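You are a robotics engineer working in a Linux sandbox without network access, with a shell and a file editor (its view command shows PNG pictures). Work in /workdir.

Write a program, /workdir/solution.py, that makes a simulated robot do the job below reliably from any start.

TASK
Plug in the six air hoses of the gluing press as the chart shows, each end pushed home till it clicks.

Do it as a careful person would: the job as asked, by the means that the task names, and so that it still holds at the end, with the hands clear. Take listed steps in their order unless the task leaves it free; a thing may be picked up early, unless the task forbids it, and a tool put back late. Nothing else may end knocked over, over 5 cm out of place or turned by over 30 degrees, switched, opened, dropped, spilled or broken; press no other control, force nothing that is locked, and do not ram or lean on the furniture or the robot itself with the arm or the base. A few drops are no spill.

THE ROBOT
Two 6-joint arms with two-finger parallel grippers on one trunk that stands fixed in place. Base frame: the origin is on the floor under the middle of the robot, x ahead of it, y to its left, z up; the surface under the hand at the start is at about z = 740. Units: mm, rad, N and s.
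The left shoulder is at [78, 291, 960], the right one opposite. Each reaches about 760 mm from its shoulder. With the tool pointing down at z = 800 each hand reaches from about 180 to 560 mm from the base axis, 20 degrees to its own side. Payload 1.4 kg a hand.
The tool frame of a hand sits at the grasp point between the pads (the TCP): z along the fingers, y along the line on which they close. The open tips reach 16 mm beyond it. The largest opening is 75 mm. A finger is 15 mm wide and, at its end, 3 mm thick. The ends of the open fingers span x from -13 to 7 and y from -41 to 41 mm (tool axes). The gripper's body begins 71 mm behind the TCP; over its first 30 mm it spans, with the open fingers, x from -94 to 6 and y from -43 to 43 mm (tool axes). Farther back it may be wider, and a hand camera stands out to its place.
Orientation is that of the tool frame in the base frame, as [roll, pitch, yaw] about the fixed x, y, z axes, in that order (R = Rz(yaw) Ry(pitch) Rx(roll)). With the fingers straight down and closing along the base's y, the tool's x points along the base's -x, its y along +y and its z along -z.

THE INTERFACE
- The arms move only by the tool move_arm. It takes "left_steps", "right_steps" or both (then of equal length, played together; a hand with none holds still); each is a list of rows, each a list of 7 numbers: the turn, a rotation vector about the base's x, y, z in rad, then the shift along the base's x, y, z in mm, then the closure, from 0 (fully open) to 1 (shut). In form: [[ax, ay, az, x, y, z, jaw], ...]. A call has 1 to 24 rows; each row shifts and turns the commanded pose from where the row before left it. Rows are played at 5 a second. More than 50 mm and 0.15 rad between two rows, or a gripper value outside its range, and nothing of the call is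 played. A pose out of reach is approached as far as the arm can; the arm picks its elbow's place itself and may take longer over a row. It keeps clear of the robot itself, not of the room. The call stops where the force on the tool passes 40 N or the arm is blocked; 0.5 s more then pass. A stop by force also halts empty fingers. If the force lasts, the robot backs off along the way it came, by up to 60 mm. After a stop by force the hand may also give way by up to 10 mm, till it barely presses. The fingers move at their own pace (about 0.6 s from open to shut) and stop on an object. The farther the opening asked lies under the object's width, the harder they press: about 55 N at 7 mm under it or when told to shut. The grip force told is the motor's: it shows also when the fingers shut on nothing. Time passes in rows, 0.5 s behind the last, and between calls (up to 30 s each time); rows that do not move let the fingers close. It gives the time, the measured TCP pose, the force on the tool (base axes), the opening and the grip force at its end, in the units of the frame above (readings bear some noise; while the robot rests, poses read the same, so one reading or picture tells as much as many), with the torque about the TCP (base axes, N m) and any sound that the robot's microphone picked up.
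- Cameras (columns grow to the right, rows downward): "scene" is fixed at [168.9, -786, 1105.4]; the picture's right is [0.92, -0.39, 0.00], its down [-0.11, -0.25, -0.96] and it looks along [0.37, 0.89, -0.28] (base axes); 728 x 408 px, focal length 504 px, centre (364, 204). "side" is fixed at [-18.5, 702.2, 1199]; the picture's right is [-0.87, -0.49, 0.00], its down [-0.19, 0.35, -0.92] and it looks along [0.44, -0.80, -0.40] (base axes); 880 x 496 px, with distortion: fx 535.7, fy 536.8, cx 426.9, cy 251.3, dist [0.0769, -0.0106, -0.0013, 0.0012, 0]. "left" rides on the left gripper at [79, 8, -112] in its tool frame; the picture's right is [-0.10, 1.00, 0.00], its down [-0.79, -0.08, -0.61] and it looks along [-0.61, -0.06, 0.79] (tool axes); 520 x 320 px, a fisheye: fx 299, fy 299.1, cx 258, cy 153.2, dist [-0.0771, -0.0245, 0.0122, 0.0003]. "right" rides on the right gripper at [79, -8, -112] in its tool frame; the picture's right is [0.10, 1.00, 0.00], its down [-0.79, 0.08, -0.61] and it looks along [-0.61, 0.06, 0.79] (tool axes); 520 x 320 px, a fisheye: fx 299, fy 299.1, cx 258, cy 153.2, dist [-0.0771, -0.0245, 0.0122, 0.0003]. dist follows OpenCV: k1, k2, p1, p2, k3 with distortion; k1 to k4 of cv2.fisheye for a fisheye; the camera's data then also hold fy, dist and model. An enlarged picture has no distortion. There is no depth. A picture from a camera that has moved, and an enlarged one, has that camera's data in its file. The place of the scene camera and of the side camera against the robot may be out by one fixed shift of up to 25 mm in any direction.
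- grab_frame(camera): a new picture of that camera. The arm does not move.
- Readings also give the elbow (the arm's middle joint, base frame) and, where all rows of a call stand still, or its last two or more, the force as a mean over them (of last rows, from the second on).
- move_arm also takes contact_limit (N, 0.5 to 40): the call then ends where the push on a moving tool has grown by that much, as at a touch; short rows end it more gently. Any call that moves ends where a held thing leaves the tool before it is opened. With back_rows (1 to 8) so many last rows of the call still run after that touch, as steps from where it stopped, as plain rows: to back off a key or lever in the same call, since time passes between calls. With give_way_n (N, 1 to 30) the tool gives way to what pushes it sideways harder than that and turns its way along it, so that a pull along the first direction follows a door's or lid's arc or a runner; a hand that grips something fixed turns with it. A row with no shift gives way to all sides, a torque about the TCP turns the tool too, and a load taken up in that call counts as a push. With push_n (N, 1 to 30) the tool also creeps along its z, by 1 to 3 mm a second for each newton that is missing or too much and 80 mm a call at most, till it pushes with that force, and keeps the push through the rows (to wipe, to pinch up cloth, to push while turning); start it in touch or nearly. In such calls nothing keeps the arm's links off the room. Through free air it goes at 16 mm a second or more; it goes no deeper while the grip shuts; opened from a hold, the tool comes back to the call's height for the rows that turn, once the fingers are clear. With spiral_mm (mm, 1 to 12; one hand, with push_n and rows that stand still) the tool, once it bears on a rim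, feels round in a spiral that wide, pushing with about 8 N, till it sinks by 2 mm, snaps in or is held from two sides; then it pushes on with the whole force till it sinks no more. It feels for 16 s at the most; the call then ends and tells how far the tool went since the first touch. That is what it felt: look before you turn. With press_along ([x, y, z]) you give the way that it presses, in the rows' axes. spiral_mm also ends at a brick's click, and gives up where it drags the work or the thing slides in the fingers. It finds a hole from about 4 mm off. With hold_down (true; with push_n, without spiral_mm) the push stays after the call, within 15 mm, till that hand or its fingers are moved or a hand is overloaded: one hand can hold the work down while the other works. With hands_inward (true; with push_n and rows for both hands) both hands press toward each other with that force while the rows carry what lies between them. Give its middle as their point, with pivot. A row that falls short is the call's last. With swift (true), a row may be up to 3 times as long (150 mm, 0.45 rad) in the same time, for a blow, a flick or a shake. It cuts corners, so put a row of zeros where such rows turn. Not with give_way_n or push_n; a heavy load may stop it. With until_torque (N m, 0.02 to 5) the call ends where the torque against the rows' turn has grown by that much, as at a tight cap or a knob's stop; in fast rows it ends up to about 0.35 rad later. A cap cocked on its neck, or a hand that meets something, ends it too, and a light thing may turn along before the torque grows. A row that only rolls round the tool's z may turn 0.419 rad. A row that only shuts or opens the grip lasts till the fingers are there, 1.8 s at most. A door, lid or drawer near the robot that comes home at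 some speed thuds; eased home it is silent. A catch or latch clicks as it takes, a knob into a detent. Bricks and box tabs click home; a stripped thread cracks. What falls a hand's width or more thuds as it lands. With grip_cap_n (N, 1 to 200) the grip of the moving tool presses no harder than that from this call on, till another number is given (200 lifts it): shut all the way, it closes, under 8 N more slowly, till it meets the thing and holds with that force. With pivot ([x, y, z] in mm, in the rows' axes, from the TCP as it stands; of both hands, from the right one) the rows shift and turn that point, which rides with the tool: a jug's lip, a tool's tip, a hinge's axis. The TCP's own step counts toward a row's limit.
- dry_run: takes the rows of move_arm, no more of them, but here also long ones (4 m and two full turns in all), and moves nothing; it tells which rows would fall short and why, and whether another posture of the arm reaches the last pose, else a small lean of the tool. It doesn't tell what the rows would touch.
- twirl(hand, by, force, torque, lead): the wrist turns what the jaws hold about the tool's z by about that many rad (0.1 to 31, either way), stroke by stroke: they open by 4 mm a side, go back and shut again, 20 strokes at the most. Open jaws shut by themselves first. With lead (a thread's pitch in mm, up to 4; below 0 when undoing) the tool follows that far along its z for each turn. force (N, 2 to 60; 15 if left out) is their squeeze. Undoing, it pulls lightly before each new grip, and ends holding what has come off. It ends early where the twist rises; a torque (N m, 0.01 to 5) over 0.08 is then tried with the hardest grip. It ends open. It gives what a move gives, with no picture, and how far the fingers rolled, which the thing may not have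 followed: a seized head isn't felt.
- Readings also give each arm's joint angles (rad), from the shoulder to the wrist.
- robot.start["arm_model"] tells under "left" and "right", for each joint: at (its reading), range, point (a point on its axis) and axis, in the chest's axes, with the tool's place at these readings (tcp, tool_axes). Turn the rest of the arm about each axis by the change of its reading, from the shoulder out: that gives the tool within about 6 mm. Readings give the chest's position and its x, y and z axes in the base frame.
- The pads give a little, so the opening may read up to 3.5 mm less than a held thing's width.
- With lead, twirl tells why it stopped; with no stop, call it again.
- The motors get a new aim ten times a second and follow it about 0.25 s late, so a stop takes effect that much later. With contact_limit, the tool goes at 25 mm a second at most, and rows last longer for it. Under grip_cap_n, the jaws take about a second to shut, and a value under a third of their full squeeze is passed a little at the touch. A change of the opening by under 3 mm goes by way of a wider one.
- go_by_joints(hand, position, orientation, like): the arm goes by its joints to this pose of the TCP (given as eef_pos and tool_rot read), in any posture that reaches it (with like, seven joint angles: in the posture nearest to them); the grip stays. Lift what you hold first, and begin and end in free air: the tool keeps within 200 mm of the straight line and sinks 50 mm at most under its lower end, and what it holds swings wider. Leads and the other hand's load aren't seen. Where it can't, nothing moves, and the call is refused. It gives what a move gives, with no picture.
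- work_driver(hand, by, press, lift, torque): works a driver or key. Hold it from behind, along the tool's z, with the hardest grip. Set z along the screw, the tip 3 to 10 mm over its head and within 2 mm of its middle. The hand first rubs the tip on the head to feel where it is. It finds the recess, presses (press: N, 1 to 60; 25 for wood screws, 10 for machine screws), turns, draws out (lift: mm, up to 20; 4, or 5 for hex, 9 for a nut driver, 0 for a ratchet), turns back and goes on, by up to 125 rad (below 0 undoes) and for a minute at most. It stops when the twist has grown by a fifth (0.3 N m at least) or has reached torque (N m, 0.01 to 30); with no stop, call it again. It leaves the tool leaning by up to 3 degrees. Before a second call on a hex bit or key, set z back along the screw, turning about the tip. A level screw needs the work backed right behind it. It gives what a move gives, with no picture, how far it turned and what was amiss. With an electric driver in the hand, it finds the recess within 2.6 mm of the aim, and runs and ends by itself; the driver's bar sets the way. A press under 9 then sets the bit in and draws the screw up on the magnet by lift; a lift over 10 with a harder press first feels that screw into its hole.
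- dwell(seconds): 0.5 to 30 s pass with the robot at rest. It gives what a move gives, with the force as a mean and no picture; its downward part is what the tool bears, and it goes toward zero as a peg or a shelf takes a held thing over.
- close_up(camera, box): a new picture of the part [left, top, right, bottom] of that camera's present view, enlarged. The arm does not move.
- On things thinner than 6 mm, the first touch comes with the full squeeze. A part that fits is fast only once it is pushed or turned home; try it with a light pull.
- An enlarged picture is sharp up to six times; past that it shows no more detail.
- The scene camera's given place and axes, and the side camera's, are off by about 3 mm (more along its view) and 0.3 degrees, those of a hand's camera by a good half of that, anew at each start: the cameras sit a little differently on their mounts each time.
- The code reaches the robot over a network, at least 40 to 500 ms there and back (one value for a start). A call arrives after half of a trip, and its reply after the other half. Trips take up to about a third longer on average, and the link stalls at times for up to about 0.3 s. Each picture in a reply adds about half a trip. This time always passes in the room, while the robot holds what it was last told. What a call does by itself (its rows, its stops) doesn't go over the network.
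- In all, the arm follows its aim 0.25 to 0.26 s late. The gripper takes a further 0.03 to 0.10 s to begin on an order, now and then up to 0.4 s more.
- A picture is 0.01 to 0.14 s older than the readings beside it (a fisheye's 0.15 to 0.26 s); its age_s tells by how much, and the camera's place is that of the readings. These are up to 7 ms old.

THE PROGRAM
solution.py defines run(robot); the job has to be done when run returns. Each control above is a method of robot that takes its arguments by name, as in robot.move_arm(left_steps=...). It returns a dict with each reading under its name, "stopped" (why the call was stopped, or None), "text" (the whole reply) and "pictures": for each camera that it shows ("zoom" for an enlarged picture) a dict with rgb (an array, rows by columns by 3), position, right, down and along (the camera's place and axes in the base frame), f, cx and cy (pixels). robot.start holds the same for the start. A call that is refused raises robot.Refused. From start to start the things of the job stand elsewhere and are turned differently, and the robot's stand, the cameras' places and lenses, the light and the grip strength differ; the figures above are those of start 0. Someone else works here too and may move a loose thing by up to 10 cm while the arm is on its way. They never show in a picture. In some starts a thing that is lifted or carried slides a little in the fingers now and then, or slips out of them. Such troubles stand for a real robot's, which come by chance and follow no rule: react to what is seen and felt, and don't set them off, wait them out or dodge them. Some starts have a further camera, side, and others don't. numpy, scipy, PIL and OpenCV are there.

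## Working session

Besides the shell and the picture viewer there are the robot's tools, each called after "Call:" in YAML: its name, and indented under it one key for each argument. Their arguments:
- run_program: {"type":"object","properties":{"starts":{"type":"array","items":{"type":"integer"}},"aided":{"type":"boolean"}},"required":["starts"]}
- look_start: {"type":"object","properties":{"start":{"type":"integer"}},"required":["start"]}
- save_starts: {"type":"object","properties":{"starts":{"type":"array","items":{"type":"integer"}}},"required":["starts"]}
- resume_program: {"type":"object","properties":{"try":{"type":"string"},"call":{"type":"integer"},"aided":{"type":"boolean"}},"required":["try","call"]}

Start 0 reads:
time_s: 0.0
left_eef_pos: [296.8, 154.7, 1002.4]
left_tool_rot: [-3.142, 0.004, 3.138]
left_wrist_force: [0.0, 0.3, -0.4]
left_ft_torque: [0.02, 0.01, 0.03]
left_finger_gap: 75.2
left_grasp_force: 0.0
left_joint angles: [0.478, 0.168, 0.0, 1.555, 1.415, 1.573, 0.475]
left_elbow: [117.1, 269.1, 1218.3]
right_eef_pos: [312.6, -120.3, 1002.2]
right_tool_rot: [3.141, 0.007, -3.137]
right_wrist_force: [-0.5, 0.5, 0.5]
right_ft_torque: [-0.01, 0.0, 0.0]
right_finger_gap: 74.9
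right_grasp_force: 0.1
right_joint angles: [0.546, 0.29, 0.0, 1.403, 1.443, 1.574, 0.541]
right_elbow: [143.4, -250.0, 1213.3]
chest position: [-0.1, 0.1, 960.0]
chest axes: [[1.0, 0.0, 0.0], [0.0, 1.0, 0.0], [0.0, 0.0, 1.0]]
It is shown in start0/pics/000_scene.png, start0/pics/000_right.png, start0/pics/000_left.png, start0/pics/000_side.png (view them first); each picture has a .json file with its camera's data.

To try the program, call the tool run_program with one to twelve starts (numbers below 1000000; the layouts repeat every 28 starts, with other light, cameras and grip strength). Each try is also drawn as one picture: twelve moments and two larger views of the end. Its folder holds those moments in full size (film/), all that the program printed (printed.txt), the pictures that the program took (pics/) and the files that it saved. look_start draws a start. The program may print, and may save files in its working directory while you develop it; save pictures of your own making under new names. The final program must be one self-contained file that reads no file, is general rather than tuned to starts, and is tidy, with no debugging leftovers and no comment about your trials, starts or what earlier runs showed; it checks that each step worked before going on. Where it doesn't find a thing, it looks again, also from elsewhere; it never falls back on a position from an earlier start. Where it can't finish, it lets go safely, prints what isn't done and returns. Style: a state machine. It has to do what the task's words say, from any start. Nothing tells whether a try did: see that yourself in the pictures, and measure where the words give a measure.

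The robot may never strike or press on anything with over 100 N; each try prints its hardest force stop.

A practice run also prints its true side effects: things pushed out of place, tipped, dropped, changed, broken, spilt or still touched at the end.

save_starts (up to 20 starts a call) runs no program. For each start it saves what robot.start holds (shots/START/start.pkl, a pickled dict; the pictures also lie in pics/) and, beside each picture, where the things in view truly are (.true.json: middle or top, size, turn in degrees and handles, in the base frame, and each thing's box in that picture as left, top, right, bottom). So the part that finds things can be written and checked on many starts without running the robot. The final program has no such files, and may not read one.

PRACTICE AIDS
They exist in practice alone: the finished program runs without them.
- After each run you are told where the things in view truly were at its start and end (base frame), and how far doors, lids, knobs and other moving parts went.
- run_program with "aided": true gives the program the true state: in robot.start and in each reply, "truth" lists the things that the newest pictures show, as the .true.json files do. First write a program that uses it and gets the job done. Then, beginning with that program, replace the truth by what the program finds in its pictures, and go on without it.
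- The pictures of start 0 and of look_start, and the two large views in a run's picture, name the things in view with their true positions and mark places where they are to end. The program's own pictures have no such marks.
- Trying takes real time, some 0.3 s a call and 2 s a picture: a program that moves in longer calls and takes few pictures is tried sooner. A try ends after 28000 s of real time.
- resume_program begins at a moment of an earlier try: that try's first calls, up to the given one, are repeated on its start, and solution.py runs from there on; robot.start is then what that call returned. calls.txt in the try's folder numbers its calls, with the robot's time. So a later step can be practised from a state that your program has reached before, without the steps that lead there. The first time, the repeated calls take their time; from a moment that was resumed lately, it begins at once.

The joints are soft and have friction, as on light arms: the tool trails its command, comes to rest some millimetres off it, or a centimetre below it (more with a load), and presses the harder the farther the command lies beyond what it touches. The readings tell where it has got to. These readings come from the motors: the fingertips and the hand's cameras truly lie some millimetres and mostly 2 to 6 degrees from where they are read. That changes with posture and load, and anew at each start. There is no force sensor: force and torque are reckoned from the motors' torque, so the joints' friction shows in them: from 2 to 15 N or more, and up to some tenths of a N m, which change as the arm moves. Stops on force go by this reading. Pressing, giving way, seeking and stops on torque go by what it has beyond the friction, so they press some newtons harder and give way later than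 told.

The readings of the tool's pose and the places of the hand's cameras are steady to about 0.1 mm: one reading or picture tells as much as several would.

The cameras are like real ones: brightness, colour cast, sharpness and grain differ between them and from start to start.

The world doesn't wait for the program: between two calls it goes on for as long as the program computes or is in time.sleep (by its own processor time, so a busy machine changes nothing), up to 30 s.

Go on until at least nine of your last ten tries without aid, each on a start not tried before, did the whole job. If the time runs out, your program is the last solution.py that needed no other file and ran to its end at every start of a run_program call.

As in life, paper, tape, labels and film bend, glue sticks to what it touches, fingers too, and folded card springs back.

```bash
cd /workdir; ls -laR . | head -50; cat start0/pics/*.json; nproc; free -g; python3 -c "import cv2, scipy, numpy; print(cv2.__version__, scipy.__version__, numpy.__version__)"
```

```text
.:
total 16
drwxr-xr-x  4 agent agent 4096 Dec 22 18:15 .
drwxr-xr-x 22 root  root  4096 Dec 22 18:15 ..
drwxr-xr-x  2 agent agent 4096 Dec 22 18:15 pics
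drwxr-xr-x  3 agent agent 4096 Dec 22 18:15 start0

./pics:
total 8
drwxr-xr-x 2 agent agent 4096 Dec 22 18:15 .
drwxr-xr-x 4 agent agent 4096 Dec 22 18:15 ..

./start0:
total 12
drwxr-xr-x 3 agent agent 4096 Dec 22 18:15 .
drwxr-xr-x 4 agent agent 4096 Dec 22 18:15 ..
drwxr-xr-x 2 agent agent 4096 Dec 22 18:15 pics

./start0/pics:
total 1368
drwxr-xr-x 2 agent agent   4096 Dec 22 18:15 .
drwxr-xr-x 3 agent agent   4096 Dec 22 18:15 ..
-rw-r--r-- 1 agent agent    275 Jan  1  1970 000_left.json
-rw-r--r-- 1 agent agent 226340 Jan  1  1970 000_left.png
-rw-r--r-- 1 agent agent    274 Jan  1  1970 000_right.json
-rw-r--r-- 1 agent agent 216080 Jan  1  1970 000_right.png
-rw-r--r-- 1 agent agent    194 Jan  1  1970 000_scene.json
-rw-r--r-- 1 agent agent 384166 Jan  1  1970 000_scene.png
-rw-r--r-- 1 agent agent    275 Jan  1  1970 000_side.json
-rw-r--r-- 1 agent agent 543195 Jan  1  1970 000_side.png
{"position": [218.1, 162.3, 1114.6], "right": [0.1022, 0.9947, -0.0003], "down": [0.7835, -0.0803, 0.6161], "along": [0.6129, -0.0631, -0.7876], "f": 299.0, "cx": 258.0, "cy": 153.2, "fy": 299.1, "dist": [-0.0771, -0.0245, 0.0122, 0.0003], "model": "fisheye", "age_s": 0.231}{"position": [233.4, -127.9, 1113.9], "right": [-0.1023, 0.9948, -0.0017], "down": [0.7817, 0.0815, 0.6183], "along": [0.6152, 0.0619, -0.786], "f": 299.0, "cx": 258.0, "cy": 153.2, "fy": 299.1, "dist": [-0.0771, -0.0245, 0.0122, 0.0003], "model": "fisheye", "age_s": 0.245}{"position": [168.9, -786.0, 1105.4], "right": [0.9223, -0.3866, 0.0], "down": [-0.1067, -0.2545, -0.9612], "along": [0.3716, 0.8864, -0.276], "f": 504.3, "cx": 364.0, "cy": 204.0, "age_s": 0.1}{"position": [-18.5, 702.2, 1199.0], "right": [-0.8743, -0.4854, 0.0], "down": [-0.1946, 0.3504, -0.9162], "along": [0.4447, -0.801, -0.4008], "f":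 535.7, "cx": 426.9, "cy": 251.3, "fy": 536.8, "dist": [0.0769, -0.0106, -0.0013, 0.0012, 0], "model": "radial", "age_s": 0.099}2
               total        used        free      shared  buff/cache   available
Mem:               3           0           3           0           0           3
Swap:              0           0           0
4.12.0 1.16.1 2.3.5
```

View /workdir/start0/pics/000_scene.png

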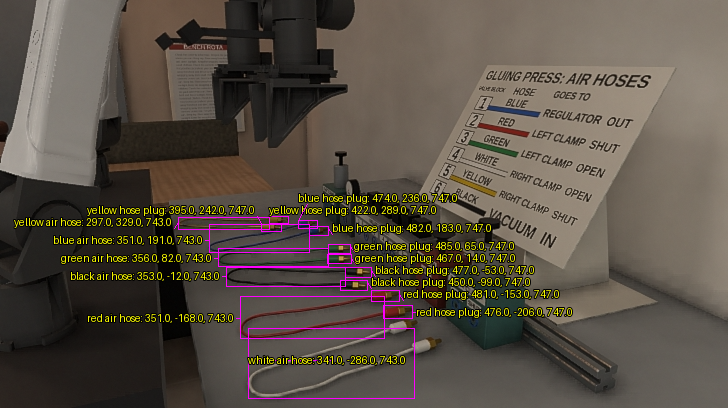

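View /workdir/start0/pics/000_side.png

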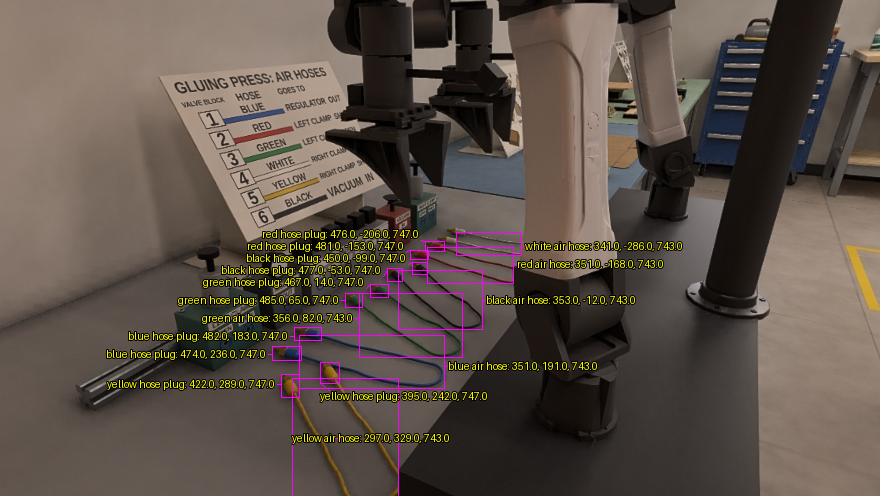

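View /workdir/start0/pics/000_left.png

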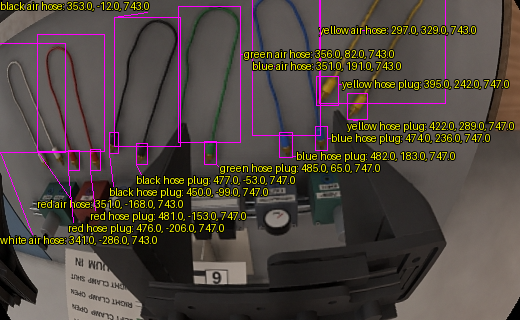

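View /workdir/start0/pics/000_right.png

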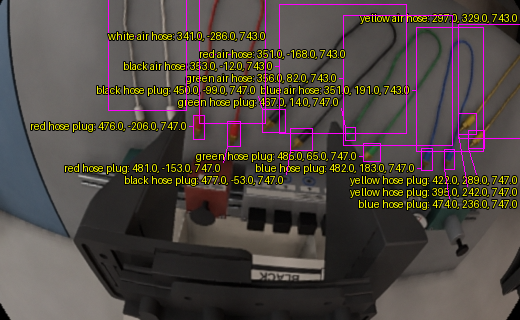

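Call:
save_starts:
  starts: [0,1,2,3,4,5,6,7,8,9,10,11,12,13,14,15,16,17,18,19]

```text
shots/0: start.pkl, pics/000_scene.true.json, pics/000_right.true.json, pics/000_left.true.json, pics/000_side.true.json
shots/1: start.pkl, pics/000_scene.true.json, pics/000_right.true.json, pics/000_left.true.json, pics/000_side.true.json
shots/2: start.pkl, pics/000_scene.true.json, pics/000_right.true.json, pics/000_left.true.json, pics/000_side.true.json
shots/3: start.pkl, pics/000_scene.true.json, pics/000_right.true.json, pics/000_left.true.json, pics/000_side.true.json
shots/4: start.pkl, pics/000_scene.true.json, pics/000_right.true.json, pics/000_left.true.json, pics/000_side.true.json
shots/5: start.pkl, pics/000_scene.true.json, pics/000_right.true.json, pics/000_left.true.json, pics/000_side.true.json
shots/6: start.pkl, pics/000_scene.true.json, pics/000_right.true.json, pics/000_left.true.json, pics/000_side.true.json
shots/7: start.pkl, pics/000_scene.true.json, pics/000_right.true.json, pics/000_left.true.json, pics/000_side.true.json
shots/8: start.pkl, pics/000_scene.true.json, pics/000_right.true.json, pics/000_left.true.json, pics/000_side.true.json
shots/9: start.pkl, pics/000_scene.true.json, pics/000_right.true.json, pics/000_left.true.json, pics/000_side.true.json
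shots/10: start.pkl, pics/000_scene.true.json, pics/000_right.true.json, pics/000_left.true.json, pics/000_side.true.json
shots/11: start.pkl, pics/000_scene.true.json, pics/000_right.true.json, pics/000_left.true.json, pics/000_side.true.json
shots/12: start.pkl, pics/000_scene.true.json, pics/000_right.true.json, pics/000_left.true.json, pics/000_side.true.json
shots/13: start.pkl, pics/000_scene.true.json, pics/000_right.true.json, pics/000_left.true.json, pics/000_side.true.json
shots/14: start.pkl, pics/000_scene.true.json, pics/000_right.true.json, pics/000_left.true.json, pics/000_side.true.json
shots/15: start.pkl, pics/000_scene.true.json, pics/000_right.true.json, pics/000_left.true.json, pics/000_side.true.json
shots/16: start.pkl, pics/000_scene.true.json, pics/000_right.true.json, pics/000_left.true.json, pics/000_side.true.json
shots/17: start.pkl, pics/000_scene.true.json, pics/000_right.true.json, pics/000_left.true.json, pics/000_side.true.json
shots/18: start.pkl, pics/000_scene.true.json, pics/000_right.true.json, pics/000_left.true.json, pics/000_side.true.json
shots/19: start.pkl, pics/000_scene.true.json, pics/000_right.true.json, pics/000_left.true.json, pics/000_side.true.json
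```

```bash
cd /workdir; ls -R shots/0 shots/1; cat shots/0/pics/000_scene.true.json; python3 -c "
import pickle
d=pickle.load(open('shots/0/start.pkl','rb'))
for k,v in d.items():
    if k=='pictures':
        for c,p in v.items(): print(c,{a:(b if a!='rgb' else b.shape) for a,b in p.items()})
    else: print(k, repr(v))
"
```

```text
shots/0:
pics
start.pkl

shots/0/pics:
000_left.json
000_left.png
000_left.true.json
000_right.json
000_right.png
000_right.true.json
000_scene.json
000_scene.png
000_scene.true.json
000_side.json
000_side.png
000_side.true.json

shots/1:
pics
start.pkl

shots/1/pics:
000_left.json
000_left.png
000_left.true.json
000_right.json
000_right.png
000_right.true.json
000_scene.json
000_scene.png
000_scene.true.json
000_side.json
000_side.png
000_side.true.json
{"time_s": 0.0, "things": [{"name": "yellow air hose", "centre": [297.0, 329.0, 743.0], "corners": [[233.0, 390.0, 742.0], [213.0, 354.0, 742.0], [375.0, 253.0, 747.0], [402.0, 300.0, 747.0]], "top_z": 747.0, "box": [178, 217, 269, 229]}, {"name": "yellow hose plug", "centre": [422.0, 289.0, 747.0], "size": [16.0, 14.0, 41.0], "yaw": -120.0, "tilt": 90, "foot_top_z": [740.0, 754.0], "box": [269, 216, 288, 223]}, {"name": "yellow hose plug", "centre": [395.0, 242.0, 747.0], "size": [16.0, 14.0, 41.0], "yaw": -120.0, "tilt": 90, "foot_top_z": [740.0, 754.0], "box": [261, 224, 281, 231]}, {"name": "blue air hose", "centre": [351.0, 191.0, 743.0], "corners": [[452.0, 233.0, 747.0], [262.0, 194.0, 742.0], [268.0, 158.0, 742.0], [459.0, 180.0, 747.0]], "top_z": 747.0, "box": [209, 224, 309, 252]}, {"name": "blue hose plug", "centre": [474.0, 236.0, 747.0], "size": [16.0, 14.0, 41.0], "yaw": -82.0, "tilt": 90, "foot_top_z": [740.0, 754.0], "box": [298, 220, 317, 228]}, {"name": "blue hose plug",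 "centre": [482.0, 183.0, 747.0], "size": [16.0, 14.0, 41.0], "yaw": -82.0, "tilt": 90, "foot_top_z": [740.0, 754.0], "box": [309, 226, 328, 235]}, {"name": "green air hose", "centre": [356.0, 82.0, 743.0], "corners": [[281.0, 130.0, 742.0], [269.0, 92.0, 742.0], [446.0, 21.0, 747.0], [464.0, 72.0, 747.0]], "top_z": 747.0, "box": [218, 248, 328, 266]}, {"name": "green hose plug", "centre": [485.0, 65.0, 747.0], "size": [16.0, 14.0, 41.0], "yaw": -109.0, "tilt": 90, "foot_top_z": [740.0, 754.0], "box": [328, 244, 350, 253]}, {"name": "green hose plug", "centre": [467.0, 14.0, 747.0], "size": [16.0, 14.0, 41.0], "yaw": -109.0, "tilt": 90, "foot_top_z": [740.0, 754.0], "box": [327, 254, 351, 263]}, {"name": "black air hose", "centre": [353.0, -12.0, 743.0], "corners": [[288.0, 49.0, 742.0], [269.0, 18.0, 742.0], [430.0, -88.0, 747.0], [457.0, -41.0, 747.0]], "top_z": 747.0, "box": [226, 267, 345, 286]}, {"name": "black hose plug", "centre": [477.0, -53.0, 747.0], "size": [16.0, 14.0, 41.0], "yaw": -120.0, "tilt": 90, "foot_top_z": [740.0, 754.0], "box": [345, 267, 371, 277]}, {"name": "black hose plug", "centre": [450.0, -99.0, 747.0], "size": [16.0, 14.0, 41.0], "yaw": -120.0, "tilt": 90, "foot_top_z": [740.0, 754.0], "box": [340, 280, 367, 290]}, {"name": "red air hose", "centre": [351.0, -168.0, 743.0], "corners": [[272.0, -139.0, 742.0], [264.0, -180.0, 742.0], [454.0, -204.0, 747.0], [458.0, -151.0, 747.0]], "top_z": 747.0, "box": [240, 296, 384, 338]}, {"name": "red hose plug", "centre": [481.0, -153.0, 747.0], "size": [16.0, 14.0, 41.0], "yaw": -95.0, "tilt": 90, "foot_top_z": [740.0, 754.0], "box": [371, 290, 399, 301]}, {"name": "red hose plug", "centre": [476.0, -206.0, 747.0], "size": [16.0, 14.0, 41.0], "yaw": -95.0, "tilt": 90, "foot_top_z": [740.0, 754.0], "box":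 [383, 305, 412, 318]}, {"name": "white air hose", "centre": [341.0, -286.0, 743.0], "corners": [[442.0, -249.0, 747.0], [253.0, -275.0, 742.0], [255.0, -311.0, 742.0], [448.0, -302.0, 747.0]], "top_z": 747.0, "box": [248, 328, 414, 398]}]}stopped None
text 'time_s: 0.0\nleft_eef_pos: [296.8, 154.7, 1002.4]\nleft_tool_rot: [-3.142, 0.004, 3.138]\nleft_wrist_force: [0.0, 0.3, -0.4]\nleft_ft_torque: [0.02, 0.01, 0.03]\nleft_finger_gap: 75.2\nleft_grasp_force: 0.0\nleft_joint angles: [0.478, 0.168, 0.0, 1.555, 1.415, 1.573, 0.475]\nleft_elbow: [117.1, 269.1, 1218.3]\nright_eef_pos: [312.6, -120.3, 1002.2]\nright_tool_rot: [3.141, 0.007, -3.137]\nright_wrist_force: [-0.5, 0.5, 0.5]\nright_ft_torque: [-0.01, 0.0, 0.0]\nright_finger_gap: 74.9\nright_grasp_force: 0.1\nright_joint angles: [0.546, 0.29, 0.0, 1.403, 1.443, 1.574, 0.541]\nright_elbow: [143.4, -250.0, 1213.3]\nchest position: [-0.1, 0.1, 960.0]\nchest axes: [[1.0, 0.0, 0.0], [0.0, 1.0, 0.0], [0.0, 0.0, 1.0]]'
time_s 0.0
left_eef_pos [296.8, 154.7, 1002.4]
left_tool_rot [-3.142, 0.004, 3.138]
left_wrist_force [0.0, 0.3, -0.4]
left_ft_torque [0.02, 0.01, 0.03]
left_finger_gap 75.2
left_grasp_force 0.0
left_joint angles [0.478, 0.168, 0.0, 1.555, 1.415, 1.573, 0.475]
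left_elbow [117.1, 269.1, 1218.3]
right_eef_pos [312.6, -120.3, 1002.2]
right_tool_rot [3.141, 0.007, -3.137]
right_wrist_force [-0.5, 0.5, 0.5]
right_ft_torque [-0.01, 0.0, 0.0]
right_finger_gap 74.9
right_grasp_force 0.1
right_joint angles [0.546, 0.29, 0.0, 1.403, 1.443, 1.574, 0.541]
right_elbow [143.4, -250.0, 1213.3]
chest position [-0.1, 0.1, 960.0]
chest axes [[1.0, 0.0, 0.0], [0.0, 1.0, 0.0], [0.0, 0.0, 1.0]]
scene {'position': array([ 168.9, -786. , 1105.4]), 'right': array([ 0.9223, -0.3866,  0.    ]), 'down': array([-0.1067, -0.2545, -0.9612]), 'along': array([ 0.3716,  0.8864, -0.276 ]), 'f': 504.3, 'cx': 364.0, 'cy': 204.0, 'age_s': 0.1, 'rgb': (408, 728, 3)}
right {'position': array([ 233.4, -127.9, 1113.9]), 'right': array([-0.1023,  0.9948, -0.0017]), 'down': array([0.7817, 0.0815, 0.6183]), 'along': array([ 0.6152,  0.0619, -0.786 ]), 'f': 299.0, 'cx': 258.0, 'cy': 153.2, 'fy': 299.1, 'dist': array([-0.0771, -0.0245,  0.0122,  0.0003]), 'model': 'fisheye', 'age_s': 0.245, 'rgb': (320, 520, 3)}
left {'position': array([ 218.1,  162.3, 1114.6]), 'right': array([ 1.022e-01,  9.947e-01, -3.000e-04]), 'down': array([ 0.7835, -0.0803,  0.6161]), 'along': array([ 0.6129, -0.0631, -0.7876]), 'f': 299.0, 'cx': 258.0, 'cy': 153.2, 'fy': 299.1, 'dist': array([-0.0771, -0.0245,  0.0122,  0.0003]), 'model': 'fisheye', 'age_s': 0.231, 'rgb': (320, 520, 3)}
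side {'position': array([ -18.5,  702.2, 1199. ]), 'right': array([-0.8743, -0.4854,  0.    ]), 'down': array([-0.1946,  0.3504, -0.9162]), 'along': array([ 0.4447, -0.801 , -0.4008]), 'f': 535.7, 'cx': 426.9, 'cy': 251.3, 'fy': 536.8, 'dist': array([ 0.0769, -0.0106, -0.0013,  0.0012,  0.    ]), 'model': 'radial', 'age_s': 0.099, 'rgb': (496, 880, 3)}
arm_model {'left': {'at': [0.47874, 0.16738, 0.0, 1.55456, 1.41599, 1.57202, 0.47456], 'range': [[-2.58309, 3.01942], [-1.53589, 2.05949], [0.0, 0.0], [0.03491, 3.05433], [-1.53589, 1.53589], [0.03491, 3.10669], [-2.05949, 2.05949]], 'point': [[60.0, 300.0, -40.9], [77.7, 290.8, 0.0], [77.7, 290.8, 0.0], [116.8, 270.5, 260.3], [339.8, 154.8, 282.7], [375.1, 136.5, 208.9], [340.2, 154.7, 173.4]], 'axis': [[0.0, 0.0, -1.0], [0.4606, 0.8876, 0.0], [0.0, 0.0, 0.0], [0.4606, 0.8876, 0.0], [0.4606, 0.8876, 0.0], [0.8876, -0.4606, 0.0036], [-0.0038, 0.0006, 1.0]], 'slides': [False, False, False, False, False, False, False], 'tcp': [296.7, 154.8, 42.3], 'tool_axes': [[-1.0, 0.0041, -0.0038], [0.0041, 1.0, -0.0005], [0.0038, -0.0006, -1.0]]}, 'right': {'at': [0.54699, 0.28903, 0.0, 1.40342, 1.44426, 1.57481, 0.54158], 'range': [[-2.58309, 3.01942], [-1.53589, 2.05949], [0.0, 0.0], [0.03491, 3.05433], [-1.53589, 1.53589], [0.03491, 3.10669], [-2.05949, 2.05949]], 'point': [[60.0, -300.0, -40.9], [77.1, -289.6, 0.0], [77.1, -289.6, 0.0], [141.3, -250.4, 253.1], [355.2, -120.2, 282.9], [389.3, -99.4, 209.1], [355.8, -120.0, 173.6]], 'axis': [[0.0, 0.0, 1.0], [-0.5202, 0.8541, 0.0], [0.0, 0.0, 0.0], [-0.5202, 0.8541, 0.0], [-0.5202, 0.8541, 0.0], [-0.8541, -0.5202, -0.0051], [0.0064, -0.0008, -1.0]], 'slides': [False, False, False, False, False, False, False], 'tcp': [312.6, -120.4, 42.3], 'tool_axes': [[-1.0, -0.0055, -0.0064], [-0.0055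, 1.0, -0.0008], [0.0064, -0.0008, -1.0]]}}
```

```bash
cd /workdir; mkdir -p tmp; cat > mont.py <<'E'
import sys,cv2,numpy as np
def mont(files,out,cols=2,scale=1.0):
    ims=[cv2.imread(f) if isinstance(f,str) else f for f in files]
    ims=[cv2.resize(i,None,fx=scale,fy=scale,interpolation=cv2.INTER_CUBIC if scale>1 else cv2.INTER_AREA) for i in ims if i is not None]
    h=max(i.shape[0] for i in ims); w=max(i.shape[1] for i in ims)
    rows=(len(ims)+cols-1)//cols
    M=np.zeros((rows*h,cols*w,3),np.uint8)
    for k,i in enumerate(ims):
        M[k//cols*h:k//cols*h+i.shape[0],k%cols*w:k%cols*w+i.shape[1]]=i
    cv2.imwrite(out,M)
if __name__=='__main__':
    mont(sys.argv[4:],sys.argv[1],int(sys.argv[2]),float(sys.argv[3]))
E
python3 mont.py tmp/a.png 2 1 shots/{0,1,2,3,4,5,6,7}/pics/000_scene.png;python3 mont.py tmp/b.png 2 1 shots/{8,9,10,11,12,13,14,15}/pics/000_scene.png
```

```text
(no output)
```

View /workdir/tmp/a.png

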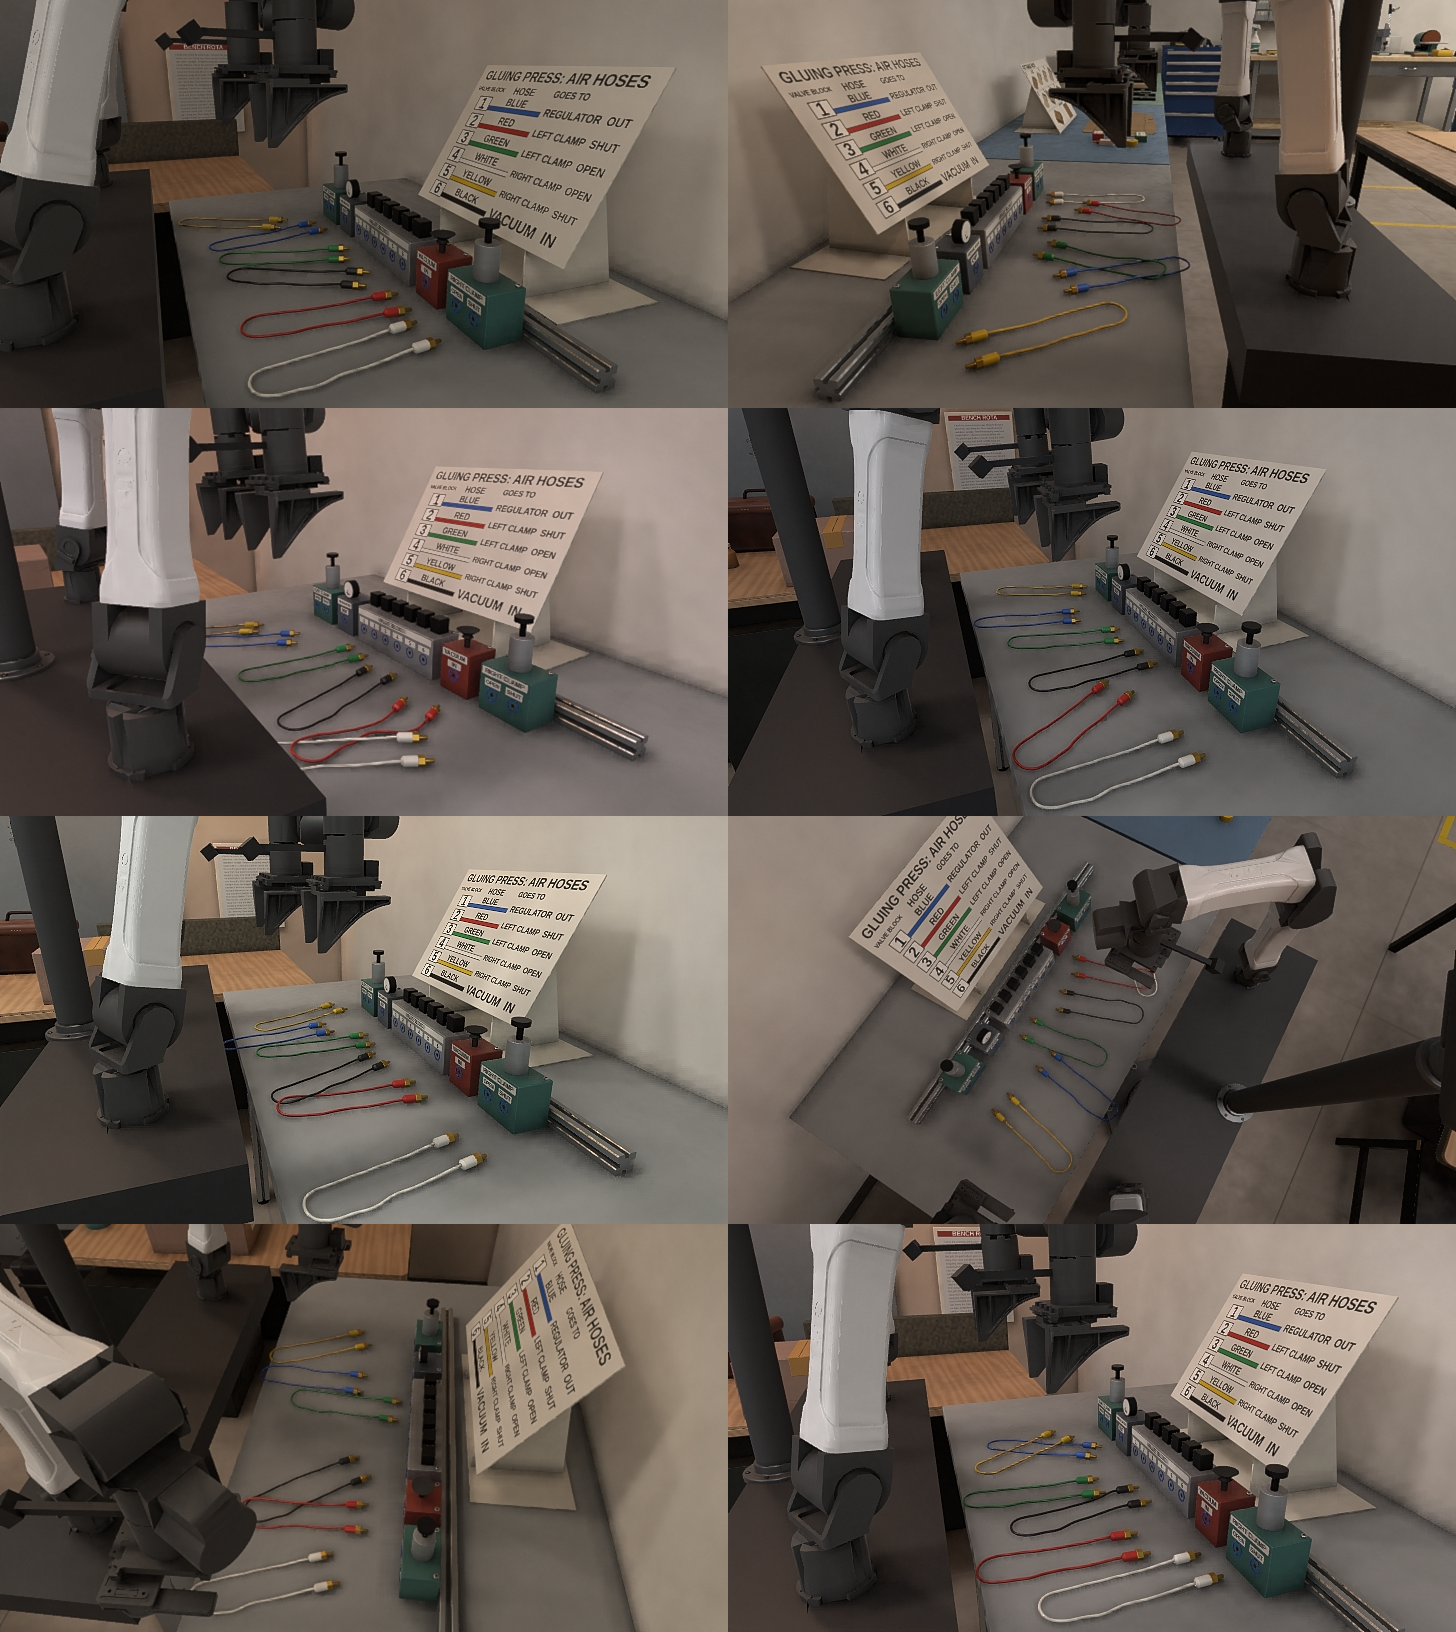

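View /workdir/tmp/b.png

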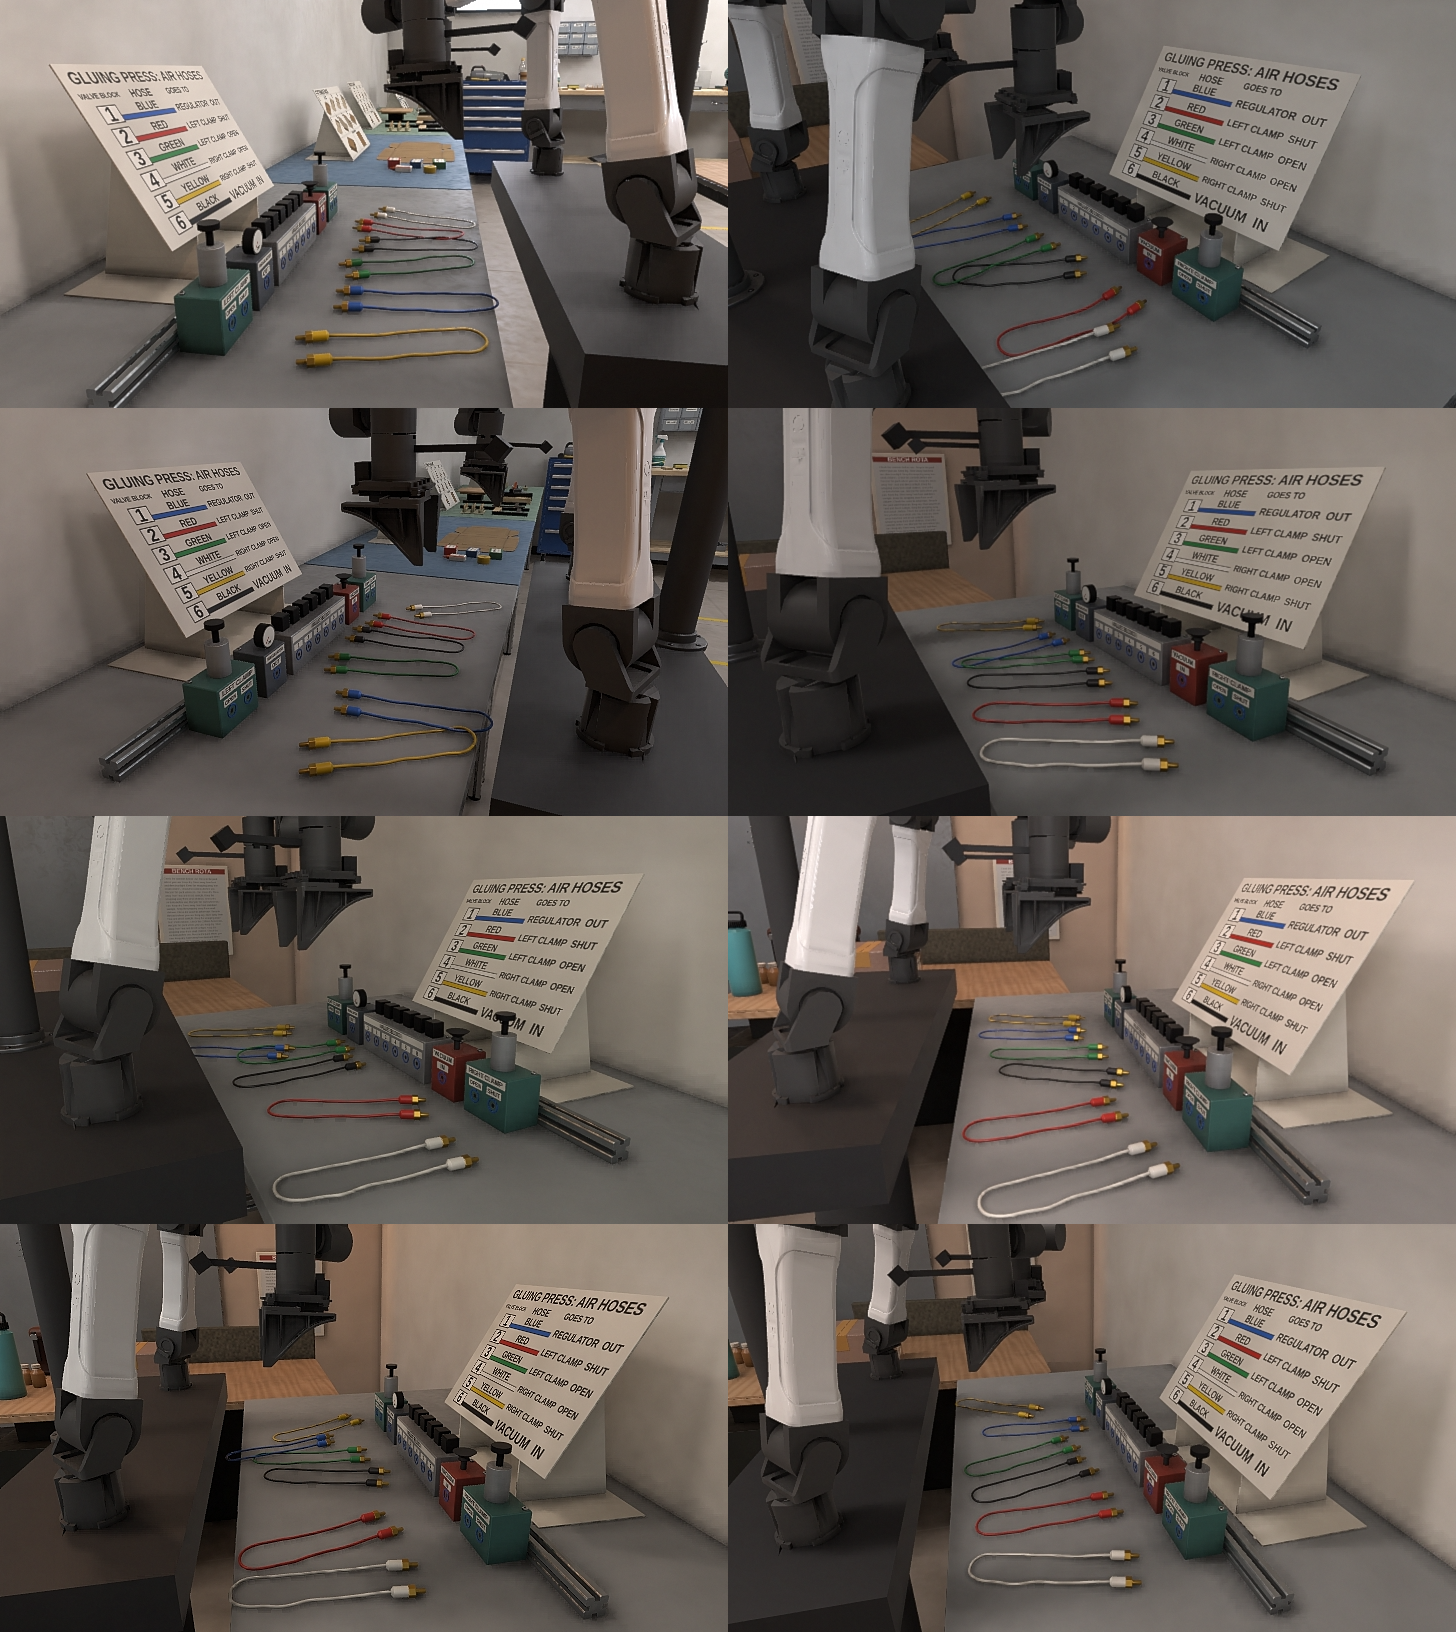

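Call:
save_starts:
  starts: [20,21,22,23,24,25,26,27,28,29,30,31]

```text
shots/20: start.pkl, pics/000_scene.true.json, pics/000_right.true.json, pics/000_left.true.json, pics/000_side.true.json
shots/21: start.pkl, pics/000_scene.true.json, pics/000_right.true.json, pics/000_left.true.json, pics/000_side.true.json
shots/22: start.pkl, pics/000_scene.true.json, pics/000_right.true.json, pics/000_left.true.json, pics/000_side.true.json
shots/23: start.pkl, pics/000_scene.true.json, pics/000_right.true.json, pics/000_left.true.json, pics/000_side.true.json
shots/24: start.pkl, pics/000_scene.true.json, pics/000_right.true.json, pics/000_left.true.json, pics/000_side.true.json
shots/25: start.pkl, pics/000_scene.true.json, pics/000_right.true.json, pics/000_left.true.json, pics/000_side.true.json
shots/26: start.pkl, pics/000_scene.true.json, pics/000_right.true.json, pics/000_left.true.json, pics/000_side.true.json
shots/27: start.pkl, pics/000_scene.true.json, pics/000_right.true.json, pics/000_left.true.json, pics/000_side.true.json
shots/28: start.pkl, pics/000_scene.true.json, pics/000_right.true.json, pics/000_left.true.json, pics/000_side.true.json
shots/29: start.pkl, pics/000_scene.true.json, pics/000_right.true.json, pics/000_left.true.json, pics/000_side.true.json
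shots/30: start.pkl, pics/000_scene.true.json, pics/000_right.true.json, pics/000_left.true.json, pics/000_side.true.json
shots/31: start.pkl, pics/000_scene.true.json, pics/000_right.true.json, pics/000_left.true.json, pics/000_side.true.json
```

```bash
cd /workdir; python3 mont.py tmp/a.png 2 1 shots/{16,17,18,19,20,21,22,23}/pics/000_scene.png;python3 mont.py tmp/b.png 2 1 shots/{24,25,26,27,28,29,30,31}/pics/000_scene.png; python3 mont.py tmp/c.png 2 1.5 shots/{0,1,2}/pics/000_{left,right}.png
```

```text
(no output)
```

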